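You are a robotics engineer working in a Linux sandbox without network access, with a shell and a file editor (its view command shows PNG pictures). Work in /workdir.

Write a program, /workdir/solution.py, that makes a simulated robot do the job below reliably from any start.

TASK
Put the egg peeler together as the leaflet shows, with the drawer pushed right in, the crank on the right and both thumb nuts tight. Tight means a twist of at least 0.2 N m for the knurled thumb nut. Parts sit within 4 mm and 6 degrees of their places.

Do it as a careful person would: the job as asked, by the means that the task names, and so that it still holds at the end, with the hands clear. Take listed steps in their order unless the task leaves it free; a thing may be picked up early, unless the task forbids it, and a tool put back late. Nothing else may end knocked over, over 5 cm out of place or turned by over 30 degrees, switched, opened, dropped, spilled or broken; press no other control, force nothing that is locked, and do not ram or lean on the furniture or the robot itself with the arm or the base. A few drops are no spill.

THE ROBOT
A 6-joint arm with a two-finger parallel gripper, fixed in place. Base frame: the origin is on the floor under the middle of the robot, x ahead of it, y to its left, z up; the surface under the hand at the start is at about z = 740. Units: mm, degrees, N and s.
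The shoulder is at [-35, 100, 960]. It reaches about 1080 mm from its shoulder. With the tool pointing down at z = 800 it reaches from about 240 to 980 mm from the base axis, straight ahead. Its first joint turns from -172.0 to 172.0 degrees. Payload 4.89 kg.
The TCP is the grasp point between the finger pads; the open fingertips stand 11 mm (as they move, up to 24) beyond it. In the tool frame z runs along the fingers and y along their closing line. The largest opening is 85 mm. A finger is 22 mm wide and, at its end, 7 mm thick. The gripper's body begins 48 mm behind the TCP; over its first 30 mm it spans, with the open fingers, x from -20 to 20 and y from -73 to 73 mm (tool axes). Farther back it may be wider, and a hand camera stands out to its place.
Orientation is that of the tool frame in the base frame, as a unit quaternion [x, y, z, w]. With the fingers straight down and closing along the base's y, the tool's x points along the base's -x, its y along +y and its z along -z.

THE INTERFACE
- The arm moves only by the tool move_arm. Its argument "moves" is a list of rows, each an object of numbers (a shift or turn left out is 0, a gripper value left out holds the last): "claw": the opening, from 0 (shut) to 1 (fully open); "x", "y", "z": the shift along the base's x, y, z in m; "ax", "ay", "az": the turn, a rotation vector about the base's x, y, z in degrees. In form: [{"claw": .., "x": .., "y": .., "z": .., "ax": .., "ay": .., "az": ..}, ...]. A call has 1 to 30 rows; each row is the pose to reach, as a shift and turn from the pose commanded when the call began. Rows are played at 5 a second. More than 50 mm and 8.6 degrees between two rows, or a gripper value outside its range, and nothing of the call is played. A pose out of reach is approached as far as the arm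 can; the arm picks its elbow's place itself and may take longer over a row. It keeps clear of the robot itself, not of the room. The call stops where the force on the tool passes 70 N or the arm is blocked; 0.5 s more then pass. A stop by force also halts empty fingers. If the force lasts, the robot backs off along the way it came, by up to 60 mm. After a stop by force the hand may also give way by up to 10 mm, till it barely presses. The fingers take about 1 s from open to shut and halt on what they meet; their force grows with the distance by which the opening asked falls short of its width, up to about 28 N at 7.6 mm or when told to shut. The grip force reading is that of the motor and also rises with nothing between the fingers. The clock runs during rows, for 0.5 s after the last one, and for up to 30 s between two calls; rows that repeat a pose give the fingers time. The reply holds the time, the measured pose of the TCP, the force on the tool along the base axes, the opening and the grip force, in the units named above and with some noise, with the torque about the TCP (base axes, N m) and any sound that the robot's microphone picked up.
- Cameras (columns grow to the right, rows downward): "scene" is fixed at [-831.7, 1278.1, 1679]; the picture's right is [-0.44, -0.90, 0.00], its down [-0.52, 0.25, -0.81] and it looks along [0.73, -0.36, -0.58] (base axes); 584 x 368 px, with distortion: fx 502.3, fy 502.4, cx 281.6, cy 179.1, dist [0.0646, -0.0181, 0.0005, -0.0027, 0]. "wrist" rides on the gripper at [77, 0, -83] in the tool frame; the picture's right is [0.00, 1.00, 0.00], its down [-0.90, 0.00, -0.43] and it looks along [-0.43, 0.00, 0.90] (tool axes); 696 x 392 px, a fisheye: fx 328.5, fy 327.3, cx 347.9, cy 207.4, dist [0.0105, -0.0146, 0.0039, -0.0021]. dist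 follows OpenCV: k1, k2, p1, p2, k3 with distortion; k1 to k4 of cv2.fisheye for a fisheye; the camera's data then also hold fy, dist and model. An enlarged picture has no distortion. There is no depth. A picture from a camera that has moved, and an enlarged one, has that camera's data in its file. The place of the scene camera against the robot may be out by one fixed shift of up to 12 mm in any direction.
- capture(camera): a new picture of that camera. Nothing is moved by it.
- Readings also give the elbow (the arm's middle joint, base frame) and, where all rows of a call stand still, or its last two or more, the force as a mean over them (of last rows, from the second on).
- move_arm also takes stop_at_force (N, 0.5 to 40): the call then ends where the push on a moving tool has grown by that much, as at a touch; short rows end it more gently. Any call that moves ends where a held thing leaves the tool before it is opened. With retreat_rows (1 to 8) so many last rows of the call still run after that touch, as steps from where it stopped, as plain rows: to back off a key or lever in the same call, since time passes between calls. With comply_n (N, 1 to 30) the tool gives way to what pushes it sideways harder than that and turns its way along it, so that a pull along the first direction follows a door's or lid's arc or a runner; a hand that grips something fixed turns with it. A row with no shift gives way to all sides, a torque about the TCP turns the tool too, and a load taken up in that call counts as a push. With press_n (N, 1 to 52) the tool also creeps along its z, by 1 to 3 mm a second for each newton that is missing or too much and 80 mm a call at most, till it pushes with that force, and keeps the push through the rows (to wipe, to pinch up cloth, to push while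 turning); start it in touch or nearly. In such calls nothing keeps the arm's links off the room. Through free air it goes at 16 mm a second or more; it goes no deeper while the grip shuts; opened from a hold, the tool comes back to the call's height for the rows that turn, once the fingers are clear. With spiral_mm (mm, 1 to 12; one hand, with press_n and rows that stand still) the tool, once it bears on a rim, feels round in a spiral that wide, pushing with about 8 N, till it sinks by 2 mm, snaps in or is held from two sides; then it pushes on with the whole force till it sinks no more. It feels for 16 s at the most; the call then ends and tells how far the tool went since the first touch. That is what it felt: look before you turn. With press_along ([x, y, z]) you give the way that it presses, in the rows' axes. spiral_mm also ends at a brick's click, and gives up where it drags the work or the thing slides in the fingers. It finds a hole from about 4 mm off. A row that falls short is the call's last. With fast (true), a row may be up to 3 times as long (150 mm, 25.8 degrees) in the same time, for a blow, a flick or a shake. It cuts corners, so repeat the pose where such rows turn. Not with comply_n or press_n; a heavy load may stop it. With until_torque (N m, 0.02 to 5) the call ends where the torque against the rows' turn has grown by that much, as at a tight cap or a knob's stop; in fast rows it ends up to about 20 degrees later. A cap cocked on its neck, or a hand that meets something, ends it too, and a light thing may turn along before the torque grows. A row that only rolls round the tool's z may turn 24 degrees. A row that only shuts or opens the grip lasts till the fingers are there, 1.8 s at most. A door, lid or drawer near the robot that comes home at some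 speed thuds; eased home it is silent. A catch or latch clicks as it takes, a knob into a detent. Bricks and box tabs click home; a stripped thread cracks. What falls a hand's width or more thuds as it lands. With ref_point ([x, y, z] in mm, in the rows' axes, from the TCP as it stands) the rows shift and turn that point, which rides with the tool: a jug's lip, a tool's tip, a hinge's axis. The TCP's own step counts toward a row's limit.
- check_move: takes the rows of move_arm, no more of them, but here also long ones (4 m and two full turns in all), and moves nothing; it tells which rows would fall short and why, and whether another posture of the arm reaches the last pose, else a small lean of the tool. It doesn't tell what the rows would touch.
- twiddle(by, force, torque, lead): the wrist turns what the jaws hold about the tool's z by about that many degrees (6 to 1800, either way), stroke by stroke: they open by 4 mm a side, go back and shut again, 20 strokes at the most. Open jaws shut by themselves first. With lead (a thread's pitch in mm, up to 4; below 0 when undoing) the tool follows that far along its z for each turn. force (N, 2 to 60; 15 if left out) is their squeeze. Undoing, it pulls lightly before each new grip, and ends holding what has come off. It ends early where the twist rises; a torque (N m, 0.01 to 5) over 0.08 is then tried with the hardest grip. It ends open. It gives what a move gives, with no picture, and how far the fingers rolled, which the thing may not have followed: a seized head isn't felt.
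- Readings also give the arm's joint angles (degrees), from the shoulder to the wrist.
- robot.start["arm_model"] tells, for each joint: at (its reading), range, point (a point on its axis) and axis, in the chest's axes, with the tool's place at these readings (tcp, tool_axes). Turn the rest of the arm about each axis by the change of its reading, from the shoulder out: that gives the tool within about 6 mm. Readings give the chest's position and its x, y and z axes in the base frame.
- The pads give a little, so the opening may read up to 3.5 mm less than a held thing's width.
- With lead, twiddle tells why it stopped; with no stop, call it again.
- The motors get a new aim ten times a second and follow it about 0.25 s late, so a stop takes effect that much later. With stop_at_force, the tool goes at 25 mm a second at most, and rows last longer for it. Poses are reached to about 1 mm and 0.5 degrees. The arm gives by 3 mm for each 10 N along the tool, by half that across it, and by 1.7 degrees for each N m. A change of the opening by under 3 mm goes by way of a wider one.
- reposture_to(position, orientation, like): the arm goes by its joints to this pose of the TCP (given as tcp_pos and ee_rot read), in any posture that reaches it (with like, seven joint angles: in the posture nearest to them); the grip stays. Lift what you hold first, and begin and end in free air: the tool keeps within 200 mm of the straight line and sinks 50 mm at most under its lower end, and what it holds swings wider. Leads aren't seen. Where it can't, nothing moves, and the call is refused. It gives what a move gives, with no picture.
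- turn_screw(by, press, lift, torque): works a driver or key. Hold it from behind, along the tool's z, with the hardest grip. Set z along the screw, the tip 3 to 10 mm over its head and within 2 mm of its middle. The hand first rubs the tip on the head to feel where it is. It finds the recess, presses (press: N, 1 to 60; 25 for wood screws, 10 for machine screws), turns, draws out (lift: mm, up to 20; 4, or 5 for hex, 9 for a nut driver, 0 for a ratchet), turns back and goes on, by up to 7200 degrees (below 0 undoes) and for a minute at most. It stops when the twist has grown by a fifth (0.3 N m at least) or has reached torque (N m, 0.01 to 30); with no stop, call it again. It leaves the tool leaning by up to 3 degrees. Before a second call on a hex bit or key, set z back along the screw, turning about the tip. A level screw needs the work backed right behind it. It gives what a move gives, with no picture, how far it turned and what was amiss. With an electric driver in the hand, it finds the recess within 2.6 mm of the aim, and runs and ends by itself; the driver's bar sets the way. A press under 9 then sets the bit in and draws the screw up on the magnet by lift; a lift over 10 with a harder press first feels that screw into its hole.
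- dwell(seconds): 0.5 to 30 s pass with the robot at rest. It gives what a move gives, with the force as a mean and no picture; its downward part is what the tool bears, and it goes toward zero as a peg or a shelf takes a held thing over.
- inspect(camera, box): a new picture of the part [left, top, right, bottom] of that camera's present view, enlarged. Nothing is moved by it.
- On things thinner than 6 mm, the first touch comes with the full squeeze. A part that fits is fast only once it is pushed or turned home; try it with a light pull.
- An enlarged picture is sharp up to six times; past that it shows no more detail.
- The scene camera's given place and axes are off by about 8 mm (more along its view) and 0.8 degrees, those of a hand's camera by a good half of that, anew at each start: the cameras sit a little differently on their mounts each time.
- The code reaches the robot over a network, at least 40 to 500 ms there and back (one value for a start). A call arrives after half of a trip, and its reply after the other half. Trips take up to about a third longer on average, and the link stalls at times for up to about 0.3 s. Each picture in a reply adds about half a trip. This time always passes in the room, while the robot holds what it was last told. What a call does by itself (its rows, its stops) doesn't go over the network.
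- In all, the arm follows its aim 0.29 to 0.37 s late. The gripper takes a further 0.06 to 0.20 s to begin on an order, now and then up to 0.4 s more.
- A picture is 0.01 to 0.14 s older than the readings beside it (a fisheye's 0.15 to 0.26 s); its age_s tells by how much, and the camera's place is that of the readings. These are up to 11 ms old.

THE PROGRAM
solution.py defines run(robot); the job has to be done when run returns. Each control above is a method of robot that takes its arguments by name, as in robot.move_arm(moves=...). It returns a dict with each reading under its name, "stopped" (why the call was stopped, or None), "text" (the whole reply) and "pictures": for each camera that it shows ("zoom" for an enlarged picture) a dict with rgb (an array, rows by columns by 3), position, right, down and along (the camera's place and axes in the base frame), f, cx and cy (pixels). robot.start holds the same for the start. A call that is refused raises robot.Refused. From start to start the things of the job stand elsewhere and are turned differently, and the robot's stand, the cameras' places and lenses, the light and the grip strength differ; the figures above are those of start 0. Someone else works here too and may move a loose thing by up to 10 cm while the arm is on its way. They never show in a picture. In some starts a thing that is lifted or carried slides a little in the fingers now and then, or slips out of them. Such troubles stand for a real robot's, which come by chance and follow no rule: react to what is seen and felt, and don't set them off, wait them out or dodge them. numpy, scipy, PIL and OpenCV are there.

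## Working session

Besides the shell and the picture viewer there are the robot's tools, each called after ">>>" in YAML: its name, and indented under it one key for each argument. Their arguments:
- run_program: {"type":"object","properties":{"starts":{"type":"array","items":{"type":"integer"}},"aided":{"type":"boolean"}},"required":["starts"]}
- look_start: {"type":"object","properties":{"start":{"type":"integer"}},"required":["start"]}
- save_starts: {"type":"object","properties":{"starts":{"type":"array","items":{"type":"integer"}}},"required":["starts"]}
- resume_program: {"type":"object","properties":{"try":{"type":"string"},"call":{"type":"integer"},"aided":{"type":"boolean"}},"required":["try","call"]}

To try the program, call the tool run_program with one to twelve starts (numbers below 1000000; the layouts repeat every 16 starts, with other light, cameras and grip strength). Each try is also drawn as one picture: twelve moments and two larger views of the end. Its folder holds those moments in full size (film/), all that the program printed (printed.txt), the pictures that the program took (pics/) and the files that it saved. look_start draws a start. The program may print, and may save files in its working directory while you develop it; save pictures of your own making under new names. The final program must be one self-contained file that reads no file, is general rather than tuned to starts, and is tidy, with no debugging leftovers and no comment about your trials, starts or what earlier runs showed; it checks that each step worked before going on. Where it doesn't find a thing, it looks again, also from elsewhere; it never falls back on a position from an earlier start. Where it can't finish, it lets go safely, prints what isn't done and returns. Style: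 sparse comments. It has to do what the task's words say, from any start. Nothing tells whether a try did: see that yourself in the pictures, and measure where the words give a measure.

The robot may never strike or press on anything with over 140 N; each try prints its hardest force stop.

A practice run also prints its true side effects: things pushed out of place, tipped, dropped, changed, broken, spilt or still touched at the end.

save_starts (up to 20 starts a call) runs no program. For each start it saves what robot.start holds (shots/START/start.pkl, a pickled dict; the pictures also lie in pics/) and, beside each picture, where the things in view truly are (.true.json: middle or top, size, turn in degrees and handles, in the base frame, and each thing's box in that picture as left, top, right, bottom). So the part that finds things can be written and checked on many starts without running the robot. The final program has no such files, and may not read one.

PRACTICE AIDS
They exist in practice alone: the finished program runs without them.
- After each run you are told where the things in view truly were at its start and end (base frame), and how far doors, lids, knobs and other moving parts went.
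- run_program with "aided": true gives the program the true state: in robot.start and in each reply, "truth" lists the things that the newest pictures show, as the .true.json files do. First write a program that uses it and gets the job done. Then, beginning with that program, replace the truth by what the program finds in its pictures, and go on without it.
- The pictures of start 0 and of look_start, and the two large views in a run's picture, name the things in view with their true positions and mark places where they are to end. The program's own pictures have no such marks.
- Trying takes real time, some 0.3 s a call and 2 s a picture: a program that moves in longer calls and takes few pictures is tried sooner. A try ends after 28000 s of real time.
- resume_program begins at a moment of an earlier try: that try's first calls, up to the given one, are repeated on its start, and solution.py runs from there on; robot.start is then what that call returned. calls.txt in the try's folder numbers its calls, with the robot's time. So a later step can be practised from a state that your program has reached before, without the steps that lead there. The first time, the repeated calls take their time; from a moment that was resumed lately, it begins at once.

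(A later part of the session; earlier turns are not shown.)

```bash
cd /workdir; ls; wc -l src/*.py; cat src/e_arm.py
```

```text
__pycache__
cal.pkl
dev.py
dim2.py
dim3.py
dimfit.py
e1.py
e10.py
e11.py
e12.py
e13.py
e14.py
e15.py
e16.py
e17.py
e2.py
e3.py
e4.py
e5.py
e6.py
e7.py
e8.py
e9.py
e_.py
ed.py
frame6.npy
geo.py
he6.npy
lay.py
lg.py
lint.py
m.py
mfit.py
mk.sh
mkr.sh
mks.sh
mount6.npy
pics
pm.py
runs
s_.py
shots
solution.py
src
src_015
src_all.py
start0
t1.py
t10.py
t11.py
t12.py
t13.py
t14.py
t15.py
t16.py
t17.py
t18.py
t19.py
t2.py
t20.py
t21.py
t22.py
t23.py
t3.py
t4.py
t5.py
t6.py
t7.py
t8.py
t9.py
tc.py
tc2.py
tc3.py
tc4.py
v
x
xlib.py
   103 src/a_base.py
   270 src/b_shapes.py
   185 src/c_vision.py
   340 src/d_find.py
   213 src/e_arm.py
   277 src/f_bench.py
   157 src/g_grips.py
   112 src/h_plan.py
   226 src/i_hand.py
   358 src/j_job.py
  2241 total

# ---------------------------------------------------------------- the arm

TABLE, MAX_GAP, SWING_RADIUS, WRIST_RADIUS, STEEP = 740.0, 85.0, 740.0, 43.0, 33.0


class Arm:
    """Moves the tool along straight paths, and takes the hand camera's pictures."""

    def __init__(self, robot):
        self.robot, self.reading = robot, robot.start
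        self.aim, self.landings = self.T, np.full(2, 4)
        self.mount = np.eye(4)
        self.lens = View(robot.start['pictures']['wrist'])
        model = robot.start['arm_model']
        points, axis = np.array(model['point']), np.array(model['axis'][1])
        flat = points - np.outer(points @ axis, axis)
        self.shoulder = points[0] + robot.start['chest position']
        self.span = norm(flat[3] - flat[1]) + norm(flat[4] - flat[3])
        self.offset, self.wrist = (points[6] - points[0]) @ axis, norm(flat[6] - flat[4] - (flat[6] - flat[4])[2] * Z)
        self.length = (points[4] - model['tcp']) @ -np.array(model['tool_axes'][2])
        scene = View(robot.start['pictures']['scene'])
        self.middle = self.outward(scene.on_level(scene.centre, TABLE))

    @property
    def T(self):
        T = pose(*self.reading['tcp_pos'])
        T[:3, :3] = Rotation.from_quat(self.reading['ee_rot']).as_matrix()
        return T

    @property
    def gap(self):
        return self.reading['finger_gap']

    @property
    def force(self):
        return np.array(self.reading.get('mean force', self.reading['ft_force']))

    @property
    def torque(self):
        return np.array(self.reading['ft_torque'])

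    @property
    def relaxed(self):
        return norm(self.force) < 5 and norm(self.torque) < 0.4

    def links(self, T):
        """The wrist's centre at T, the first joint's angle, and the directions of the wrist's two links."""
        centre = T[:3, 3] - self.length * T[:3, 2]
        w = centre - self.shoulder
        first = bearing(w) - np.degrees(np.arcsin(min(1.0, self.offset / norm(w[:2]))))
        side = direction(first + 90)
        return centre, first, side, unit(np.cross(side, T[:3, 2]))

    def posture(self, T):
        """The first and last joint's angles at T, and the reach that is left."""
        centre, first, side, link = self.links(T)
        last = np.degrees(np.arctan2(np.cross(link, T[:3, 0]) @ T[:3, 2], link @ T[:3, 0]))
        return first, last, self.span - norm(centre - self.shoulder + self.wrist * link - self.offset * side)

    def wrist_balls(self, T):
        """The centres of balls that enclose the wrist and the end of the forearm."""
        centre, _, side, link = self.links(T)
        bend = centre + (self.wrist + 10) * link
        end = centre + self.wrist * link - (self.offset + 15) * side
        corners = [centre + 100 * T[:3, 2], centre - 20 * T[:3, 2], bend, end, end + 150 * unit(self.shoulder + 500 * Z - end)]
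        return np.linspace(corners[:-1], corners[1:], 5).reshape(-1, 3)

    def reaches(self, T, spare=6.0, turn=170.0):
        (centre, _, side, _), (_, last, left) = self.links(T), self.posture(T)
        steady = abs(side @ T[:3, 2]) < 0.87 and T[2, 2] < 0.05 and abs(T[2, 0]) < 0.985
        near = min(norm(point[:2] - self.shoulder[:2]) for point in (centre, T[:3, 3]))
        return steady and left > spare and abs(last) < turn and near > 260

    def outward(self, point):
        return bearing(point[:2] - self.shoulder[:2])

    def polar(self, radius, angle, z):
        """A point about the base; angle 0 is toward the table's middle."""
        return self.shoulder * [1, 1, 0] + radius * direction(self.middle + angle) + z * Z

    def within_reach(self, T):
        """T drawn toward the base as far as it takes."""
        T = T.copy()
        while self.posture(T)[2] < 8 and norm(T[:2, 3] - self.shoulder[:2]) > 300:
            T[:3, 3] -= 5 * direction(self.outward(T[:3, 3]))
        return T

    def unwound(self, T):
        first, last, _ = self.posture(T)
        angles = tool_angles(T)
        angles[0] = first - last + wrap(angles[0] - first + last)
        return np.r_[T[:3, 3], angles]

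    def call(self, name, **arguments):
        try:
            self.reading = getattr(self.robot, name)(**arguments)
        except self.robot.Refused as error:
            raise Trouble(f'{name} was refused: {error}')
        return self.reading

    def lose_aim(self):
        self.aim, self.landings = self.T, np.ones(2, int)

    def play(self, poses, gap=None, **options):
        """One call; returns why it stopped, or None."""
        rows = []
        for T in poses:
            turn = Rotation.from_matrix(T[:3, :3] @ self.aim[:3, :3].T).as_rotvec(degrees=True)
            values = map(float, [*(T[:3, 3] - self.aim[:3, 3]) / 1000, *turn])
            rows.append(dict(zip(('x', 'y', 'z', 'ax', 'ay', 'az'), values)))
            if gap is not None:
                rows[-1]['claw'] = float(np.clip(gap / MAX_GAP, 0, 1))
        start = self.aim
        stopped = self.call('move_arm', moves=rows, **options)['stopped']
        self.aim = poses[-1].copy()
        if stopped and 'left the tool' in stopped:
            self.lose_aim()
            raise Trouble('it slipped out of the fingers')
        if stopped:
            way = unit(self.aim[:3, 3] - start[:3, 3])
            self.aim[:3, 3] += way * ((self.T - self.aim)[:3, 3] @ way)
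        miss = untwist(inv(self.aim) @ self.T).reshape(2, 3)
        astray = (norm(miss) > [3, 1.5]).any()
        if astray and (stopped or self.relaxed):
            self.lose_aim()
        elif not stopped and self.relaxed:
            # The motors land about their aim, so the mean landing tells where that aim is.
            moved = np.max([norm(untwist(inv(start) @ T).reshape(2, 3)) for T in poses], 0) > [10, 3]
            self.landings = np.minimum(self.landings + moved, 10)
            self.aim = self.aim @ twist((miss * (moved / self.landings)[:, None]).ravel())
        return stopped

    def move(self, *targets, gap=None, step=45.0, turn=8.0, rest=1, free=False, **options):
        """Straight through the targets. Only in free air may the wrist take the long way round."""
        poses, a = [], self.unwound(self.aim)
        for target in targets:
            b = self.unwound(target)
            if not free and (abs(b[3] - a[3]) > 180 or self.posture(target)[2] < 0):
                raise Trouble('a pose is out of reach')
            n = int(max(1, np.ceil(norm(b[:3] - a[:3]) / step), np.ceil(np.abs(b[3:] - a[3:]).sum() / turn)))
            poses += [tool(v[:3], *v[3:]) for v in np.linspace(a, b, n + 1)[1:]]
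            a = b
        poses += poses[-1:] * rest
        while poses:
            turned = [norm(untwist(inv(self.aim) @ T)[3:]) for T in poses[:30]]
            n = next((i for i, angle in enumerate(turned) if angle > 165), len(turned))
            stopped = self.play(poses[:n], gap, **options)
            if stopped:
                return stopped
            poses = poses[n:]
        return None

    def go(self, *targets, **options):
        stopped = self.move(*targets, **options)
        if stopped:
            raise Trouble(f'the arm was stopped: {stopped}')

    def grip(self, gap):
        self.play([self.aim] * 3, gap)
        return self.gap

    def drawn_in(self, T):
        """T drawn toward the table's middle, where the wrist has room to turn."""
        T, middle = T.copy(), self.polar(SWING_RADIUS - 90, 0, T[2, 3])
        while norm(T[:2, 3] - self.shoulder[:2]) > SWING_RADIUS:
            T[:3, 3] += 5 * unit(middle - T[:3, 3])
        return self.within_reach(T)

    def travel(self, target, height, **options):
        """Up to the height, across, and down to the target; wide turns are made nearer to the base."""
        def column(T):
            rise = max(0.0, height - T[2, 3])
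            top = self.within_reach(raised(T, rise))
            while rise > 0 and self.posture(raised(T, rise))[2] < 8:
                rise -= 5
            swing = self.drawn_in(upright(top) if lean(T) > STEEP else top)
            return [raised(T, max(rise, 0)), top, swing if wide else top]
        change = self.unwound(target) - self.unwound(self.aim)
        wide = abs(change[3]) > 25 or norm(change[:2]) > 200 or norm(change[4:]) > 50
        way = [self.aim, *column(self.aim), *column(target)[::-1], target]
        self.go(*[b for a, b in zip(way, way[1:]) if np.abs(a - b).max() > 1e-3] or [target], free=True, **options)

    def square_up(self, T, tolerance):
        """Swings the wrist to and fro until it lands on T's heading."""
        self.go(T)
        for attempt in range(10):
            if abs(untwist(self.T @ inv(T))[5]) < tolerance:
                break
            self.go(tool(T[:3, 3], *tool_angles(T) + (3.5 + 0.3 * attempt) * (-1) ** attempt * X), T)

    def look(self, points=None, whole=False):
        """The whole picture, or enlarged: the part of it that holds the points, or its whole middle."""
        if points is None and not whole:
            picture = self.robot.capture(camera='wrist')['pictures']['wrist']
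        else:
            self.lens.T = self.T @ CAMERA @ self.mount
            size = np.array(self.lens.rgb.shape[1::-1])
            uv = np.array([(0, 0), size]) if whole else self.lens.project(points)
            low, high = (uv.min(0) - 12).clip([120, 0], size - [180, 60]), (uv.max(0) + 12).clip(60, size - [120, 0])
            box = [int(v) for v in (*low, *np.maximum(high, low + 60))]
            picture = self.robot.inspect(camera='wrist', box=box)['pictures']['zoom']
        return View(picture, self.T[:3, 3], self.gap, self.mount)

    def viewpoint(self, target, distance, yaw, pitch, floor):
        """A pose above the floor level from which the camera sees the target, leaning outward if reach asks for it."""
        axis = np.cross(direction(self.outward(target)), Z)
        for extra, angle in itertools.product(range(0, 400, 20), range(0, 50, 5)):
            T = twist(np.r_[0, 0, 0, axis * angle]) @ tool((0, 0, 0), yaw, pitch)
            T[:3, 3] = target - apply(T @ CAMERA, (distance + extra) * np.array([0, -0.17, 0.98]))
            if self.reaches(T) and T[2, 3] >= floor:
                return T
        return None
```

```bash
cd /workdir; cat src/i_hand.py
```

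```text
# ---------------------------------------------------------------- picking, carrying and seating

PLAY_IN_HAND = {SPIRAL: (2, 2, 2, 4, 2, 3), PIPE: (0.5, 0.2, 0.7, 0.4, 1, 2), DRAWER: (2, 0.3, 1.5, 1, 2, 0.3),
                FUNNEL: (0.7, 0.2, 1, 0.3, 1, 0), NUT: (0.7, 0.1, 0.3, 0, 1, 0), ROLLER: (2, 0.1, 2, 0, 3, 0.1)}
SPINDLES = {PIPE: Z, SPIRAL: X}


class Hand:
    def __init__(self, bench):
        self.bench, self.arm, self.held = bench, bench.arm, None

    def pinches(self, width):
        return max(width - 4.5, 1.5) < self.arm.gap < width + 3.5

    def hang(self, *targets):
        """How far the hand, its wrist or what it holds reach under the tool: now, upright or at a target."""
        depths = [24.0]
        for T in (self.arm.aim, *targets):
            depths += [T[2, 3] - lowest(T, MAX_GAP), T[2, 3] - self.arm.wrist_balls(T)[:, 2].min() + WRIST_RADIUS]
            for t in (T, upright(T) if lean(T) > STEEP else T) if self.held else ():
                depths.append(T[2, 3] - footprint(self.held.shape, t @ self.held.T)[:, 2].min())
        return max(depths)

    def cruise(self, *targets):
        """The tool's level at which it passes over everything."""
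        return self.bench.top + 22 + self.hang(*targets)

    def travel(self, target, **options):
        self.arm.travel(self.arm.within_reach(target), self.cruise(target), rest=2, **options)

    def nudge(self, shift, force):
        """Shifts the tool slowly along the frame's axes, till it meets that force."""
        self.arm.move(pose(*self.bench.F[:3, :3] @ shift) @ self.arm.aim, step=0.35, stop_at_force=force)

    def spot(self, part):
        """Measures the part in a close picture."""
        (shape, T), others = part, self.bench.things(part)
        view, turns = self.arm.look(footprint(shape, T, 15)), bool(KINDS[shape].period or lean(T) > 20)
        level, axes = levelled(shape, T)
        guess = scan(level, axes, [view], (8, 8, 0, 0, 0, 4 * turns), (1, 1, 1, 1, 1, 0.5), others)
        fit = refine(level, guess, [view], (3, 3, 0, 3 * (shape is SPIRAL), 0, 2 * turns), others)
        note('spot', shape.name, fit, untwist(inv(axes) @ fit.T), view=view, draw=[(shape, fit.T @ level.local)])  #dev
        if fit.support < (0.35 if shape is SPIRAL else 0.42 if part.fallen else 0.55):
            part.fallen = True
            raise Trouble(f'the {shape.name} is not where it was')
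        part.T = fit.T @ level.local

    def pick(self, transfer):
        arm, part, grip = self.arm, transfer.part, transfer.grip
        symmetry = inv(part.T) @ transfer.source
        self.travel(transfer.source @ grip.T @ pose(z=-100), gap=grip.width + PICK_PLAY)
        self.spot(part)
        part.T = part.T @ symmetry
        goal = part.T @ grip.T
        arm.go(goal @ pose(z=-65), rest=0)
        stopped = arm.move(goal, step=5, stop_at_force=5)
        note('descend', stopped, untwist(inv(goal) @ arm.T), arm.force)  #dev
        tips = rectangle((-8, 8), (-arm.gap / 2 - 4, arm.gap / 2 + 4)) + tip_length(arm.gap) * Z
        part.bumps = np.vstack([part.bumps, np.insert(apply(arm.T, tips), 3, 0, axis=1)])
        if stopped:
            if (inv(goal) @ arm.T)[2, 3] < -3:
                raise Trouble(f'the fingers met something above the {part.shape.name}')
            arm.go(arm.aim @ pose(z=-1.5))
        arm.grip(0)
        note('grip', arm.gap, grip.width, arm.reading['finger_force'], arm.force)  #dev
        if not self.pinches(grip.width):
            raise Trouble(f'the fingers missed the {part.shape.name}')
        self.held = Held(part, grip)
        self.held.pinch = twist(untwist(inv(arm.T) @ goal) * [1, 0, 1, 0, 1, 0]) @ self.held.pinch
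        self.bench.loose.remove(part)
        bottom, top = arm.aim, raised(arm.aim, 30)
        if arm.move(top, step=5, stop_at_force=14, rest=3) and arm.move(top, step=2, stop_at_force=14, rest=3):
            arm.move(bottom, step=2, stop_at_force=20)
            self.bench.loose.append(part)
            self.let_go()
            raise Trouble(f'the {part.shape.name} does not come up')
        part.bumps = part.bumps[:0]
        note('lifted', arm.gap, arm.force, arm.torque)  #dev

    def drag(self, part, shift):
        """Slides a flat part over the table under the fingertips."""
        arm, points, gap = self.arm, self.bench.obstacles(part, False), 40
        top = part.centre + (tip_length(gap) + 2) * Z
        poses = [tool(top, heading(part.T) + turn) for turn in (90, -90, 0, 180)]
        poses = [T for T in poses if all(map(arm.reaches, (raised(T, 50), shift @ T)))]
        if not poses:
            raise Trouble(f'the {part.shape.name} is out of reach')
        T = max(poses, key=lambda T: min(12, *(clearance(t, gap, points, 0) for t in (T, shift @ T))))
        self.travel(raised(T, 50), gap=gap)
        if arm.move(raised(T, 8), step=5, stop_at_force=5) or not arm.move(raised(T, -6), step=0.7, stop_at_force=5):
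            raise Trouble(f'the fingers did not come to rest on the {part.shape.name}')
        note('pressed', arm.force, untwist(inv(T) @ arm.T))  #dev
        arm.move(shift @ arm.aim, step=3, stop_at_force=14)
        note('dragged', arm.force, untwist(inv(T) @ arm.T))  #dev
        arm.go(raised(arm.aim, 50), step=15)
        part.T = shift @ part.T

    def let_go(self):
        arm, width = self.arm, self.held.grip.width
        self.held = None
        arm.grip(width + RELEASE_PLAY)
        arm.go(arm.within_reach(arm.aim @ pose(z=-70)), step=20)

    def measure_held(self, view):
        """Updates how the part lies in the fingers, where it may have slid."""
        held = self.held
        shape = held.shape
        if not self.pinches(held.grip.width):
            raise Trouble(f'the {shape.name} is not in the fingers')
        play = PLAY_IN_HAND.get(shape, (1, 0.1, 0.4, 0.2, 1, 0.1))
        slide = np.array([1, 0, held.grip.width > 10, 0, held.grip.width > 10 and shape is not DRAWER, 0])
        if held.part.fallen:
            play = np.maximum(play, slide * [2, 0, 2, 0, 3, 0] + [0, 0, 0, 1.5, 0, 0])
        start = view.hand @ held.pinch
        fits = [refine(held, start, [view], play)]
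        for angle in range(-24, 25, 3) if shape in SPINDLES else (0,):
            spun = start @ twist(np.r_[0, 0, 0, angle * held.local[:3, :3] @ SPINDLES.get(shape, Z)])
            slid = scan(held, spun, [view], slide * [10, 0, 12, 0, 14, 0], [1] * 6)
            fits.append(refine(held, slid, [view], np.maximum(play, 2.5 * slide)))

        def merit(fit):
            return fit.count * (fit.support - 0.4 + 0.07 * (fit is fits[0]) - 0.005 * norm(untwist(inv(start) @ fit.T)))
        fit = max(fits, key=merit)
        note('held', shape.name, fits[0], untwist(inv(start) @ fits[0].T), *([] if fit is fits[0] else ['SLID', fit, untwist(inv(start) @ fit.T)]), view=view, draw=[(held, fit.T)])  #dev
        if fit.support > 0.3:
            held.pinch = inv(view.hand) @ fit.T

    def present(self, seat, height):
        """Carries the part over its seat and checks on both it and the frame."""
        arm, bench, held = self.arm, self.bench, self.held
        for measured in (False, True):
            self.travel(bench.F @ pose(-0.4 * seat[0, 3], 0, height) @ seat @ inv(held.T))
            view = arm.look(whole=held.shape is not DRAWER)
            self.measure_held(view)
            others = [*bench.built()[1:], (held.shape, view.hand @ held.T)]
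            fit = refine(FRAME, bench.F, [view], (2, 2, 0, 0, 0, 0.5), others)
            note('frame', fit, untwist(inv(bench.F) @ fit.T), view=view, draw=[(FRAME, fit.T)], others=others)  #dev
            shift = norm(untwist(inv(bench.F) @ fit.T)[[0, 1, 5]] * [1, 1, 2])
            if measured or fit.count < 60 or fit.support > 0.5 and shift < 1.8:
                return
            if not bench.follow_frame(bench.F, self.hang()):
                raise Trouble('the frame is not where it was')

    def lower(self, P, entry, tip=(0, 0, 0), tolerance=0.15):
        """Lowers the part to P, circling lightly where it bears; its tip meets its guides entry mm above P.

        Returns whether it went in.
        """
        arm, held = self.arm, self.held
        target, point = apply(P, tip), apply(held.T, tip)
        clear = max(entry, self.bench.top - target[2]) + 14
        arm.square_up(raised(P @ inv(held.T), clear), tolerance)
        seated, weight, moment = arm.aim.copy(), arm.force, arm.torque
        seated[:3, 3] = target - arm.T[:3, :3] @ point

        def offset():
            return apply(arm.T, point) - target

        def sink(level, step, force):
            stopped = arm.move(pose(*centre, level) @ seated, step=step, stop_at_force=force, rest=3)
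            note('sunk', bool(stopped), offset(), untwist(inv(P) @ arm.T @ held.T)[3:], arm.force - weight, (arm.torque - moment) @ arm.T[:3, :3])  #dev
            return stopped or (arm.force - weight)[2] > 2 or abs((arm.torque - moment) @ arm.T[:3, 1]) > 0.09

        centre, radii = np.zeros(2), [1.3, 2.0, 2.7, 1.6, 2.3, 3.0]
        arm.go(raised(seated, clear), rest=0)
        blocked, deep, rim = sink(entry + 4, 5, 4), 0, -np.inf
        while offset()[2] > 1.5 and deep < 3:
            inside = offset()[2] < entry - 5
            rim = max(rim, offset()[2]) if blocked and not inside else -np.inf
            if blocked:
                if not radii:
                    break
                radius, level, deep = radii.pop(0), max(offset()[2] - 1.2, rim - 3), deep + inside
                circle = [pose(*radius * direction(a)[:2], level) @ seated for a in np.linspace(0, 360, int(5.5 * radius) + 1)]
                caught = arm.move(*circle, pose(z=level) @ seated, stop_at_force=7, rest=0)
                centre = offset()[:2] if caught else np.zeros(2)
                note('circled', radius, bool(caught), offset())  #dev
            depth = 3 if blocked and not inside else 14 if inside else 7
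            blocked = sink(max(offset()[2] - depth, rim - 5.5, -1.5), 2.5 if inside else 1, 6 if inside else 3)
        if offset()[2] < max(entry - 5, 1.5):
            return True
        arm.move(raised(arm.aim, clear - offset()[2]), step=5, stop_at_force=14)
        return False

    def set_down(self, P):
        """Puts the held part on the table or back on its rest; failing that, on what it meets there."""
        arm, part = self.arm, self.held.part
        self.travel(raised(P @ inv(self.held.T), self.bench.top - P[2, 3] + 30))
        self.measure_held(arm.look(whole=True))
        if not self.lower(P, 16 if part.shape in (PIPE, GUARD, FUNNEL) else 10, tolerance=0.4):
            arm.move(raised(P @ inv(self.held.T), -2), step=2, stop_at_force=3)
            P, part.fallen = arm.T @ self.held.T, True
        part.T = P
        self.bench.loose.append(part)
        self.let_go()

    def confirm(self, shape, seat):
        """Checks in pictures from two sides that the part sits in the frame; returns its measured seat."""
        arm, bench = self.arm, self.bench
        P, others, views = bench.F @ seat, bench.built(), []
        centre, box = apply(P, shape.points.mean(0)), footprint(shape, P, 12)
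        yaw, turn = tool_angles(arm.aim)[0], 40 if shape is DRAWER else 70
        if lean(arm.aim) < STEEP and norm(arm.aim[:3, 3] - centre) < 220:
            arm.go(arm.within_reach(raised(arm.aim, 40)), rest=2)
            views.append(arm.look(box))
        else:
            yaw = heading(bench.F) + 90 if shape is DRAWER else arm.outward(centre)
        for side in sorted((yaw + turn, yaw - turn), key=lambda side: abs(wrap(side - arm.outward(centre)))):
            T = arm.viewpoint(centre, 230, side, 10, bench.top + 91) if len(views) < 2 else None
            if T is not None:
                self.travel(T, gap=MAX_GAP)
                views.append(arm.look(box))
        guesses = [P @ pose(roll=roll) for roll in range(-30, 31, 6)] if shape is SPIRAL else [P]
        guess = max(guesses, key=lambda T: refine(shape, T, views, (1, 0.5, 0.5, 2, 0, 0), others, (1.0,)).support)
        fit = refine(shape, guess, views, (3, 3, 3, 2, 2, 2), others, (3, 2, 1.2, 0.7, 0.4, 0.3))
        if fit.support < 0.7 and shape not in (SPIRAL, DRAWER):
            other = settle(shape, guess, views, others)
            note('  settled', fit, other, untwist(inv(P) @ other.T))  #dev
            fit = other if other.support > fit.support + 0.12 else fit
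        note('confirm', shape.name, fit, untwist(inv(P) @ fit.T), deviation(shape, fit.T, P), view=views[0], draw=[(shape, fit.T)], others=others)  #dev
        note('  second', view=views[-1], draw=[(shape, fit.T)], others=others)  #dev
        if fit.support < (0.3 if shape in (SPIRAL, DRAWER) else 0.45) or deviation(shape, fit.T, P) > 4:
            raise Trouble(f'the {shape.name} does not sit in its place')
        return inv(bench.F) @ fit.T
```

```bash
cd /workdir; cat src/j_job.py
```

```text
# ---------------------------------------------------------------- the leaflet's steps

BAR_TOP, NUT_LOOSE, FUNNEL_SEAT = WALL_TOP + 16, STUD_TOP - 8.8, WALL_TOP + 73.5
BAR_PLAY, TIGHT, ATTEMPTS = 0.6, 0.3, 7


def on_its_way(shape, T, home):
    """Whether a part at T is at home, or only has to be pushed or screwed there."""
    if shape is DRAWER:
        home = pose(y=np.clip(T[1, 3], -115, 0)) @ home
    if shape is NUT:
        home = raised(home, np.clip(T[2, 3] - BAR_TOP, 0, 7))
    return min(deviation(shape, T @ symmetry, home) for symmetry in SYMMETRIES[shape]) < 4


class Job:
    def __init__(self, robot):
        self.arm = Arm(robot)
        self.bench = Bench(self.arm)
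        self.hand = Hand(self.bench)

    def way_aside(self, part, frames=()):
        places = self.bench.free_places(part, frames or [self.bench.F])
        return Transfer(self.bench, part, places, 40, GRIPS[part.shape] + tube_grips() * (part.shape is PIPE))

    def put_aside(self, transfer, limit=12.0):
        """Moves a part to a free place, unless that costs more than the limit; returns whether it did."""
        part = transfer.part
        note('aside', part.shape.name, transfer.cost, *([] if transfer.cost > limit else [transfer.grip.pitch, transfer.grip.width, lean(transfer.source @ transfer.grip.T), lean(transfer.target @ transfer.grip.T), transfer.target[:3, 2], transfer.target[:3, 3]]))  #dev
        if transfer.cost > limit:
            return False
        self.hand.pick(transfer)
        self.hand.set_down(transfer.target)
        if part.fallen:
            self.check_on(part)
        return True

    def check_on(self, part):
        if not self.bench.examine(part, part.T, 80, self.bench.things(part)):
            raise Trouble(f'the {part.shape.name} is not where it was put')

    def slide_out(self, transfer, plan):
        """Drags a flat part away from what it lies against, if that helps; returns whether it did."""
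        bench, grid, part = self.bench, self.bench.grid, transfer.part
        (shape, start), options = part, []
        taken = np.any([bench.wood, *(grid.hull(footprint(*thing)) for thing in bench.things(part))], 0)
        for reach, angle in itertools.product((22, 70, 130), range(0, 360, 30)):
            shift = pose(*reach * direction(heading(start) + angle))
            swept = grid.hull(np.vstack([footprint(shape, start), footprint(shape, shift @ start)]))
            if not (swept & ~grid.hull(footprint(shape, start, 6)) & (taken | ~bench.open & (reach > 25))).any():
                part.T = shift @ start
                options.append((plan(part).cost + reach / 100, shift))
        part.T = start
        cost, shift = min(options, key=lambda option: option[0], default=(np.inf, None))
        note('slide', transfer.cost, cost, len(options), shift is None or shift[:3, 3])  #dev
        if cost >= transfer.cost - 2:
            return False
        self.hand.drag(part, shift)
        self.check_on(part)
        return True

    def turn_frame(self, path):
        """Turns the frame along the start of the path, with the open fingers astride a panel like a spanner."""
        arm, bench, sense = self.arm, self.bench, path[0][0]
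        frames = [bench.F] + [F for _, F in itertools.takewhile(lambda step: step[0] == sense, path[:10])]
        points, options = bench.obstacles(FRAME), []
        for side, yaw in itertools.product((-1, 1), (90, -90)):
            slack, tight = (tool((0, side * 63, 90), yaw - sense * angle) for angle in (30, 14))
            first, room, count = arm.unwound(frames[0] @ slack)[3], 25.0, 0
            for F in frames:
                poses = F @ slack, F @ tight, raised(F @ slack, 60)
                room = min(room, clearance(F @ slack, MAX_GAP, points, bench.table))
                if room < 2 or not all(arm.reaches(T) and abs(arm.unwound(T)[3] - first) < 150 for T in poses):
                    break
                count += 1
                options.append((count + 0.1 * room + 0.5 * (side * yaw > 0), count, slack, tight))
        options = [option for option in options if option[1] > 1]
        if not options:
            raise Trouble('the frame cannot be turned')
        _, count, slack, tight = max(options, key=lambda option: option[0])
        note('turn', sense, count - 1, len(path), tool_angles(slack), slack[:3, 3])  #dev
        arm.travel(raised(bench.F @ slack, 60), self.hand.cruise(), gap=MAX_GAP)
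        if arm.move(bench.F @ slack, step=5, stop_at_force=6):
            raise Trouble('the fingers met the frame')
        arm.go(*(F @ tight for F in frames[:count]), step=8, turn=2.5)
        end = frames[count - 1]
        arm.go(end @ slack, turn=4)
        arm.go(raised(end @ slack, 60), step=15)
        if not bench.follow_frame(end):
            raise Trouble('the frame is not where it was turned to')

    def make_room(self):
        for _ in range(16):
            plan = FramePlan(self.bench)
            note('plan', plan.cost, [int(s) for s, _ in plan.path], [p.shape.name for p in plan.aside])  #dev
            if plan.aside and not plan.aside[0].stubborn:
                if not self.put_aside(self.way_aside(plan.aside[0], [self.bench.F, *(F for _, F in plan.path)])):
                    plan.aside[0].stubborn = 30.0
            elif plan.path:
                self.turn_frame(plan.path)
            else:
                return

    def clear_about(self, transfer, plan):
        """Puts aside a part that is in the way of the transfer; returns whether there was one."""
        bench, part = self.bench, transfer.part
        loose, options = bench.loose, []
        for other in loose:
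            if other is not part and norm(other.centre - part.centre) < 250 and bench.free_places(other, [bench.F]):
                bench.loose = [p for p in loose if p is not other]
                options.append((plan(part).cost + 5 * (other.shape in (PIPE, FUNNEL)), other))
        bench.loose = loose
        cost, other = min(options, key=lambda option: option[0], default=(np.inf, None))
        return cost < transfer.cost - 3 and self.put_aside(self.way_aside(other))

    def take(self, shape, seats, lift, grips=None):
        """Picks up the handiest part of that shape; seats are (pose in the frame, cost). Returns the seat."""
        bench = self.bench
        targets = [(bench.F @ seat, cost) for seat, cost in seats]

        def by_table(part):
            return part.fallen and (shape in (DRAWER, NUT) or shape is BAR and lean(part.T) > 45)

        def plan(part):
            return self.way_aside(part) if by_table(part) else Transfer(bench, part, targets, lift, grips)
        for moves in range(6):
            transfer = min(map(plan, bench.of(shape)), key=lambda t: t.cost + 5 * by_table(t.part))
            part = transfer.part
            if by_table(part):
                if self.put_aside(transfer, 15) or self.clear_about(transfer, plan) or self.put_aside(transfer, 40):
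                    continue
                break
            if transfer.cost > (8 if part.fallen else 4) and moves < (3 if part.fallen else 1):
                if part.fallen and self.clear_about(transfer, plan):
                    continue
                if shape is GUARD and lean(part.T) > 75 and self.slide_out(transfer, plan):
                    continue
                if self.put_aside(self.way_aside(part), min(transfer.cost - 2.5, 15)):
                    continue
            note('take', shape.name, transfer.cost, *([] if transfer.cost == np.inf else [transfer.grip.pitch, tool_angles(transfer.source @ transfer.grip.T), tool_angles(transfer.target @ transfer.grip.T)]))  #dev
            if transfer.cost > (60 if part.fallen else 1000):
                break
            self.hand.pick(transfer)
            return inv(bench.F) @ transfer.target
        raise Trouble(f'the {shape.name} is out of reach')

    def insert(self, seat, entry, tip=(0, 0, 0), tolerance=0.15):
        for _ in range(3):
            self.hand.present(seat, entry + 70)
            if self.hand.lower(self.bench.F @ seat, entry, tip, tolerance):
                return
        raise Trouble(f'the {self.hand.held.shape.name} does not go in')

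    def drawer(self, home):
        self.make_room()
        arm, bench, hand = self.arm, self.bench, self.hand
        seat = self.take(DRAWER, [(pose(0, -130, 3) @ home, 0)], 60)

        def at(y, z):
            return bench.F @ pose(0, y, FLOOR + z) @ inv(hand.held.T)
        points, gap = bench.obstacles(), hand.held.grip.width + RELEASE_PLAY
        for height in (3.3, 4.5, 2.2):
            hand.present(seat, 110)
            y = next((y for y in range(-40, -90, -2) if clearance(at(y, 0), gap, points, 0) > 4), -62)
            arm.go(arm.within_reach(at(-134, 110)), at(-134, 60), rest=0)
            stopped = arm.move(at(-134, height), step=5, stop_at_force=5) or arm.move(at(y, height), step=4, stop_at_force=5)
            note('drawer in', y, bool(stopped), untwist(inv(bench.F) @ arm.T @ hand.held.T), arm.force)  #dev
            if (inv(bench.F) @ arm.T @ hand.held.T)[1, 3] > y - 12:
                break
            arm.go(raised(at(-134, 0), arm.aim[2, 3] - at(0, 0)[2, 3]), step=10)
        else:
            raise Trouble('the shell drawer does not go in')
        arm.move(raised(arm.aim, -height - 1), step=1, stop_at_force=2)
        hand.held = None
        arm.grip(gap)
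        arm.move(raised(arm.aim, 30), step=10, stop_at_force=6)
        arm.go(bench.F @ pose(0, -25) @ inv(bench.F) @ raised(arm.aim, 20))
        return pose(0, y - 12, FLOOR)

    def push_drawer(self, left):
        arm, y = self.arm, left[1, 3]

        def pusher(y, z=0):
            return self.bench.F @ tool((0, y - 92, 8 + z), 90, 10) @ pose(z=-tip_length(0))
        arm.travel(pusher(y - 12, 60), self.hand.cruise(), gap=0)
        if arm.move(pusher(y - 12), step=5, stop_at_force=5):
            raise Trouble('the fingers met something before the drawer')
        for force in (5, 7, 9):
            if (inv(pusher(0)) @ arm.T)[0, 3] > 6:
                arm.move(pusher(-5), step=4, stop_at_force=force + 1, rest=0)
            arm.move(pusher(4), step=0.8, stop_at_force=force)
            note('drawer pushed', untwist(inv(pusher(0)) @ arm.T), arm.force)  #dev
            short = (inv(pusher(0)) @ arm.T)[0, 3]
            if short < 1.5:
                break
        arm.go(self.bench.F @ pose(0, -15) @ inv(self.bench.F) @ arm.aim, step=15)
        arm.go(arm.within_reach(self.bench.F @ pose(0, -15, 70) @ inv(self.bench.F) @ arm.aim), step=15)
        if short > 3:
            raise Trouble('the shell drawer does not go right in')

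    def roller(self, home):
        seats = [(raised(home, dz) @ flip, 0.05 * dz) for dz in (0, 14, 17, 20, 23) for flip in FLIPS]
        seat = self.take(ROLLER, seats, 70)
        self.insert(seat, WALL_TOP + 3.8 - seat[2, 3])
        self.hand.let_go()
        return home

    def spiral(self, home):
        seat = self.take(SPIRAL, [(home @ pose(roll=roll), 0) for roll in range(-120, 121, 10)], 50)
        self.insert(seat, WALL_TOP - SPIRAL_SLOT)
        self.hand.let_go()
        return home

    def bar(self, home):
        """Both bars go against the same side of their posts, which keeps their holes as far apart as the pipe's legs."""
        seat = self.take(BAR, [(pose(-BAR_PLAY) @ home @ flip, 0) for flip in FLIPS], 50)
        self.insert(seat, STUD_TOP - WALL_TOP, apply(inv(seat), seat[:3, 3] - POST_Y * Y), 0.2)
        self.hand.nudge(3.5 * X, 3)
        note('nudged', untwist(inv(self.bench.F) @ self.arm.T @ self.hand.held.T @ inv(seat))[:3], self.arm.force)  #dev
        self.hand.let_go()
        return home

    def nut(self, home):
        loose = raised(home, NUT_LOOSE - BAR_TOP)
        seat = self.take(NUT, [(loose @ turn, 0) for turn in ALL_ROUND], 30, GRIPS[NUT][:1])
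        self.insert(seat, STUD_TOP - NUT_LOOSE, tolerance=1.0)
        self.hand.let_go()
        return loose

    def tighten(self, left):
        arm, bench, grip = self.arm, self.bench, GRIPS[NUT][0]
        level, gap = np.clip(left[2, 3], BAR_TOP, NUT_LOOSE), grip.width + RELEASE_PLAY
        nut = Part(NUT, bench.F @ pose(np.sign(left[0, 3]) * POST_X, -POST_Y, level))
        transfer = Transfer(bench, nut, [(nut.T @ turn, 0) for turn in ALL_ROUND], 30, [grip])
        if transfer.cost == np.inf:
            raise Trouble('the thumb nut is out of reach')
        start = transfer.target @ grip.T
        self.hand.travel(raised(start, 30), gap=gap)
        if arm.move(start, step=4, stop_at_force=5):
            raise Trouble('the fingers met the thumb nut')
        for _ in range(6):
            reply = arm.call('twiddle', by=1800, torque=TIGHT, lead=1.0, force=20)
            arm.lose_aim()
            note('twiddle', untwist(inv(start) @ arm.T)[:3], lean(arm.T), reply['text'].split('chest axes')[1][50:])  #dev
            if reply['stopped']:
                break
            level = max(BAR_TOP, level - reply['fingers rolled'] / 400)
            arm.go(raised(start, level - (inv(bench.F) @ nut.T)[2, 3]), gap=gap, free=True)
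        arm.grip(gap + RELEASE_PLAY)
        arm.go(arm.within_reach(raised(arm.aim, 50)), step=20)
        if 'torque asked for' not in (reply['stopped'] or ''):
            raise Trouble(f'the thumb nut is not tight: {reply["stopped"]}')

    def guard(self, home):
        """A guard held across its height is only started in its slots, tilted to keep the wrist off the table."""
        starts = [(raised(home, dz) @ pose(roll=-5), 0.1 * dz - 1.5) for dz in (18, 20, 22)]
        seat = self.take(GUARD, [(T @ flip, cost) for T, cost in [(home, 0), *starts] for flip in FLIPS], 80)
        self.insert(seat, WALL_TOP - seat[2, 3])
        self.hand.let_go()
        return home

    def pipe(self, home):
        seat = self.take(PIPE, [(home @ flip, 0) for flip in FLIPS], 50)
        self.insert(seat, BAR_TOP - WALL_TOP, tolerance=0.12)
        short = (inv(self.bench.F @ home) @ self.arm.T @ self.hand.held.T)[2, 3]
        if short > 2:
            self.hand.nudge(-(short + 4) * Z, 15)
        self.hand.let_go()
        return home

    def funnel(self, home):
        """The pipe may lean in its holes; it is stood upright by the funnel."""
        off = apply(dict(self.bench.fitted)[PIPE], HUB_TOP * Z)[1]
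        seat = self.take(FUNNEL, [(pose(y=off) @ home @ turn, 0) for turn in ALL_ROUND], 35)
        self.insert(seat, WALL_TOP + HUB_TOP - FUNNEL_SEAT, tolerance=1.0)
        if abs(off) > 1.5:
            self.hand.nudge(-off * Y, 4)
        self.hand.let_go()
        return home

    def withdraw(self):
        """Puts back what is held, or notes where it was lost, and takes the empty hand up."""
        arm, hand = self.arm, self.hand
        arm.lose_aim()
        if hand.held and hand.pinches(hand.held.grip.width):
            hand.set_down(hand.held.part.T)
        elif hand.held:
            self.bench.astray.append(Part(hand.held.shape, arm.T @ hand.held.T, True))
            hand.held = None
        if arm.reading['finger_force'] > 5 and arm.gap > 1.5:
            arm.grip(arm.gap + RELEASE_PLAY)
        arm.move(arm.within_reach(arm.aim @ pose(z=-70)), step=15, stop_at_force=15)
        if lean(arm.aim) > STEEP:
            hand.travel(upright(raised(arm.aim, max(0.0, hand.cruise() - arm.aim[2, 3]))))

    def steps(self):
        """Each step's name, part, seat, and the ways to place the part and to finish."""
        return [('drawer', DRAWER, pose(0, 0.2, FLOOR), self.drawer, self.push_drawer),
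                ('front roller', ROLLER, pose(0, -ROLLER_Y, ROLLER_SLOT + 3.8), self.roller),
                ('back roller', ROLLER, pose(0, ROLLER_Y, ROLLER_SLOT + 3.8), self.roller),
                ('feed spiral', SPIRAL, pose(0, SPIRAL_Y, SPIRAL_SLOT + 3.5, roll=90), self.spiral),
                ('left bar', BAR, pose(BAR_PLAY - POST_X, 0, WALL_TOP, 90), self.bar),
                ('right bar', BAR, pose(BAR_PLAY + POST_X, 0, WALL_TOP, 90), self.bar),
                ('left nut', NUT, pose(-POST_X, -POST_Y, BAR_TOP), self.nut, self.tighten),
                ('right nut', NUT, pose(POST_X, -POST_Y, BAR_TOP), self.nut, self.tighten),
                ('splash guard', GUARD, pose(0, GUARD_Y, GUARD_SEAT), self.guard),
                ('spray pipe', PIPE, pose(BAR_PLAY, 0, WALL_TOP), self.pipe),
                ('funnel', FUNNEL, pose(BAR_PLAY, 0, FUNNEL_SEAT), self.funnel)]

    def persist(self, name, shape, home, place, finish=None):
        """Does a step; after any trouble it looks anew and goes on from what it finds. Returns whether it worked."""
        bench, left = self.bench, None
        for attempt in range(ATTEMPTS):
            try:
                if attempt:
                    self.withdraw()
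                if not bench.calibrated:
                    bench.survey(set(bench.missing))
                elif attempt or not bench.of(shape):
                    bench.survey({shape})
                note('STEP', name)  #dev
                for part in bench.of(shape):
                    if on_its_way(shape, inv(bench.F) @ part.T, home):
                        bench.loose.remove(part)
                        left = inv(bench.F) @ part.T
                if left is None or not bench.lost(shape):
                    left = None
                    if not bench.of(shape):
                        print(f'{name}: the part is not to be seen')
                        return False
                    left = place(home)
                if finish:
                    finish(left)
                seat = self.hand.confirm(shape, home)
                bench.book(shape, seat if shape is PIPE else home)
                return True
            except (Trouble, ValueError, cv2.error) as trouble:
                note('TROUBLE', trouble, '' if isinstance(trouble, Trouble) else traceback.format_exc())  #dev
                print(f'{name}: {trouble}')
                if left is not None and not any(part.shape is shape for part in bench.astray):
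                    bench.astray.append(Part(shape, bench.F @ left, True))
        return False


def run(robot):
    job = Job(robot)
    steps = job.steps()
    while steps and job.persist(*steps[0]):
        steps.pop(0)
    for _ in range(3):
        try:
            job.withdraw()
            break
        except Trouble as trouble:
            print(trouble)
    print('Not done: ' + ', '.join(step[0] for step in steps) if steps else 'The egg peeler is put together.')
```

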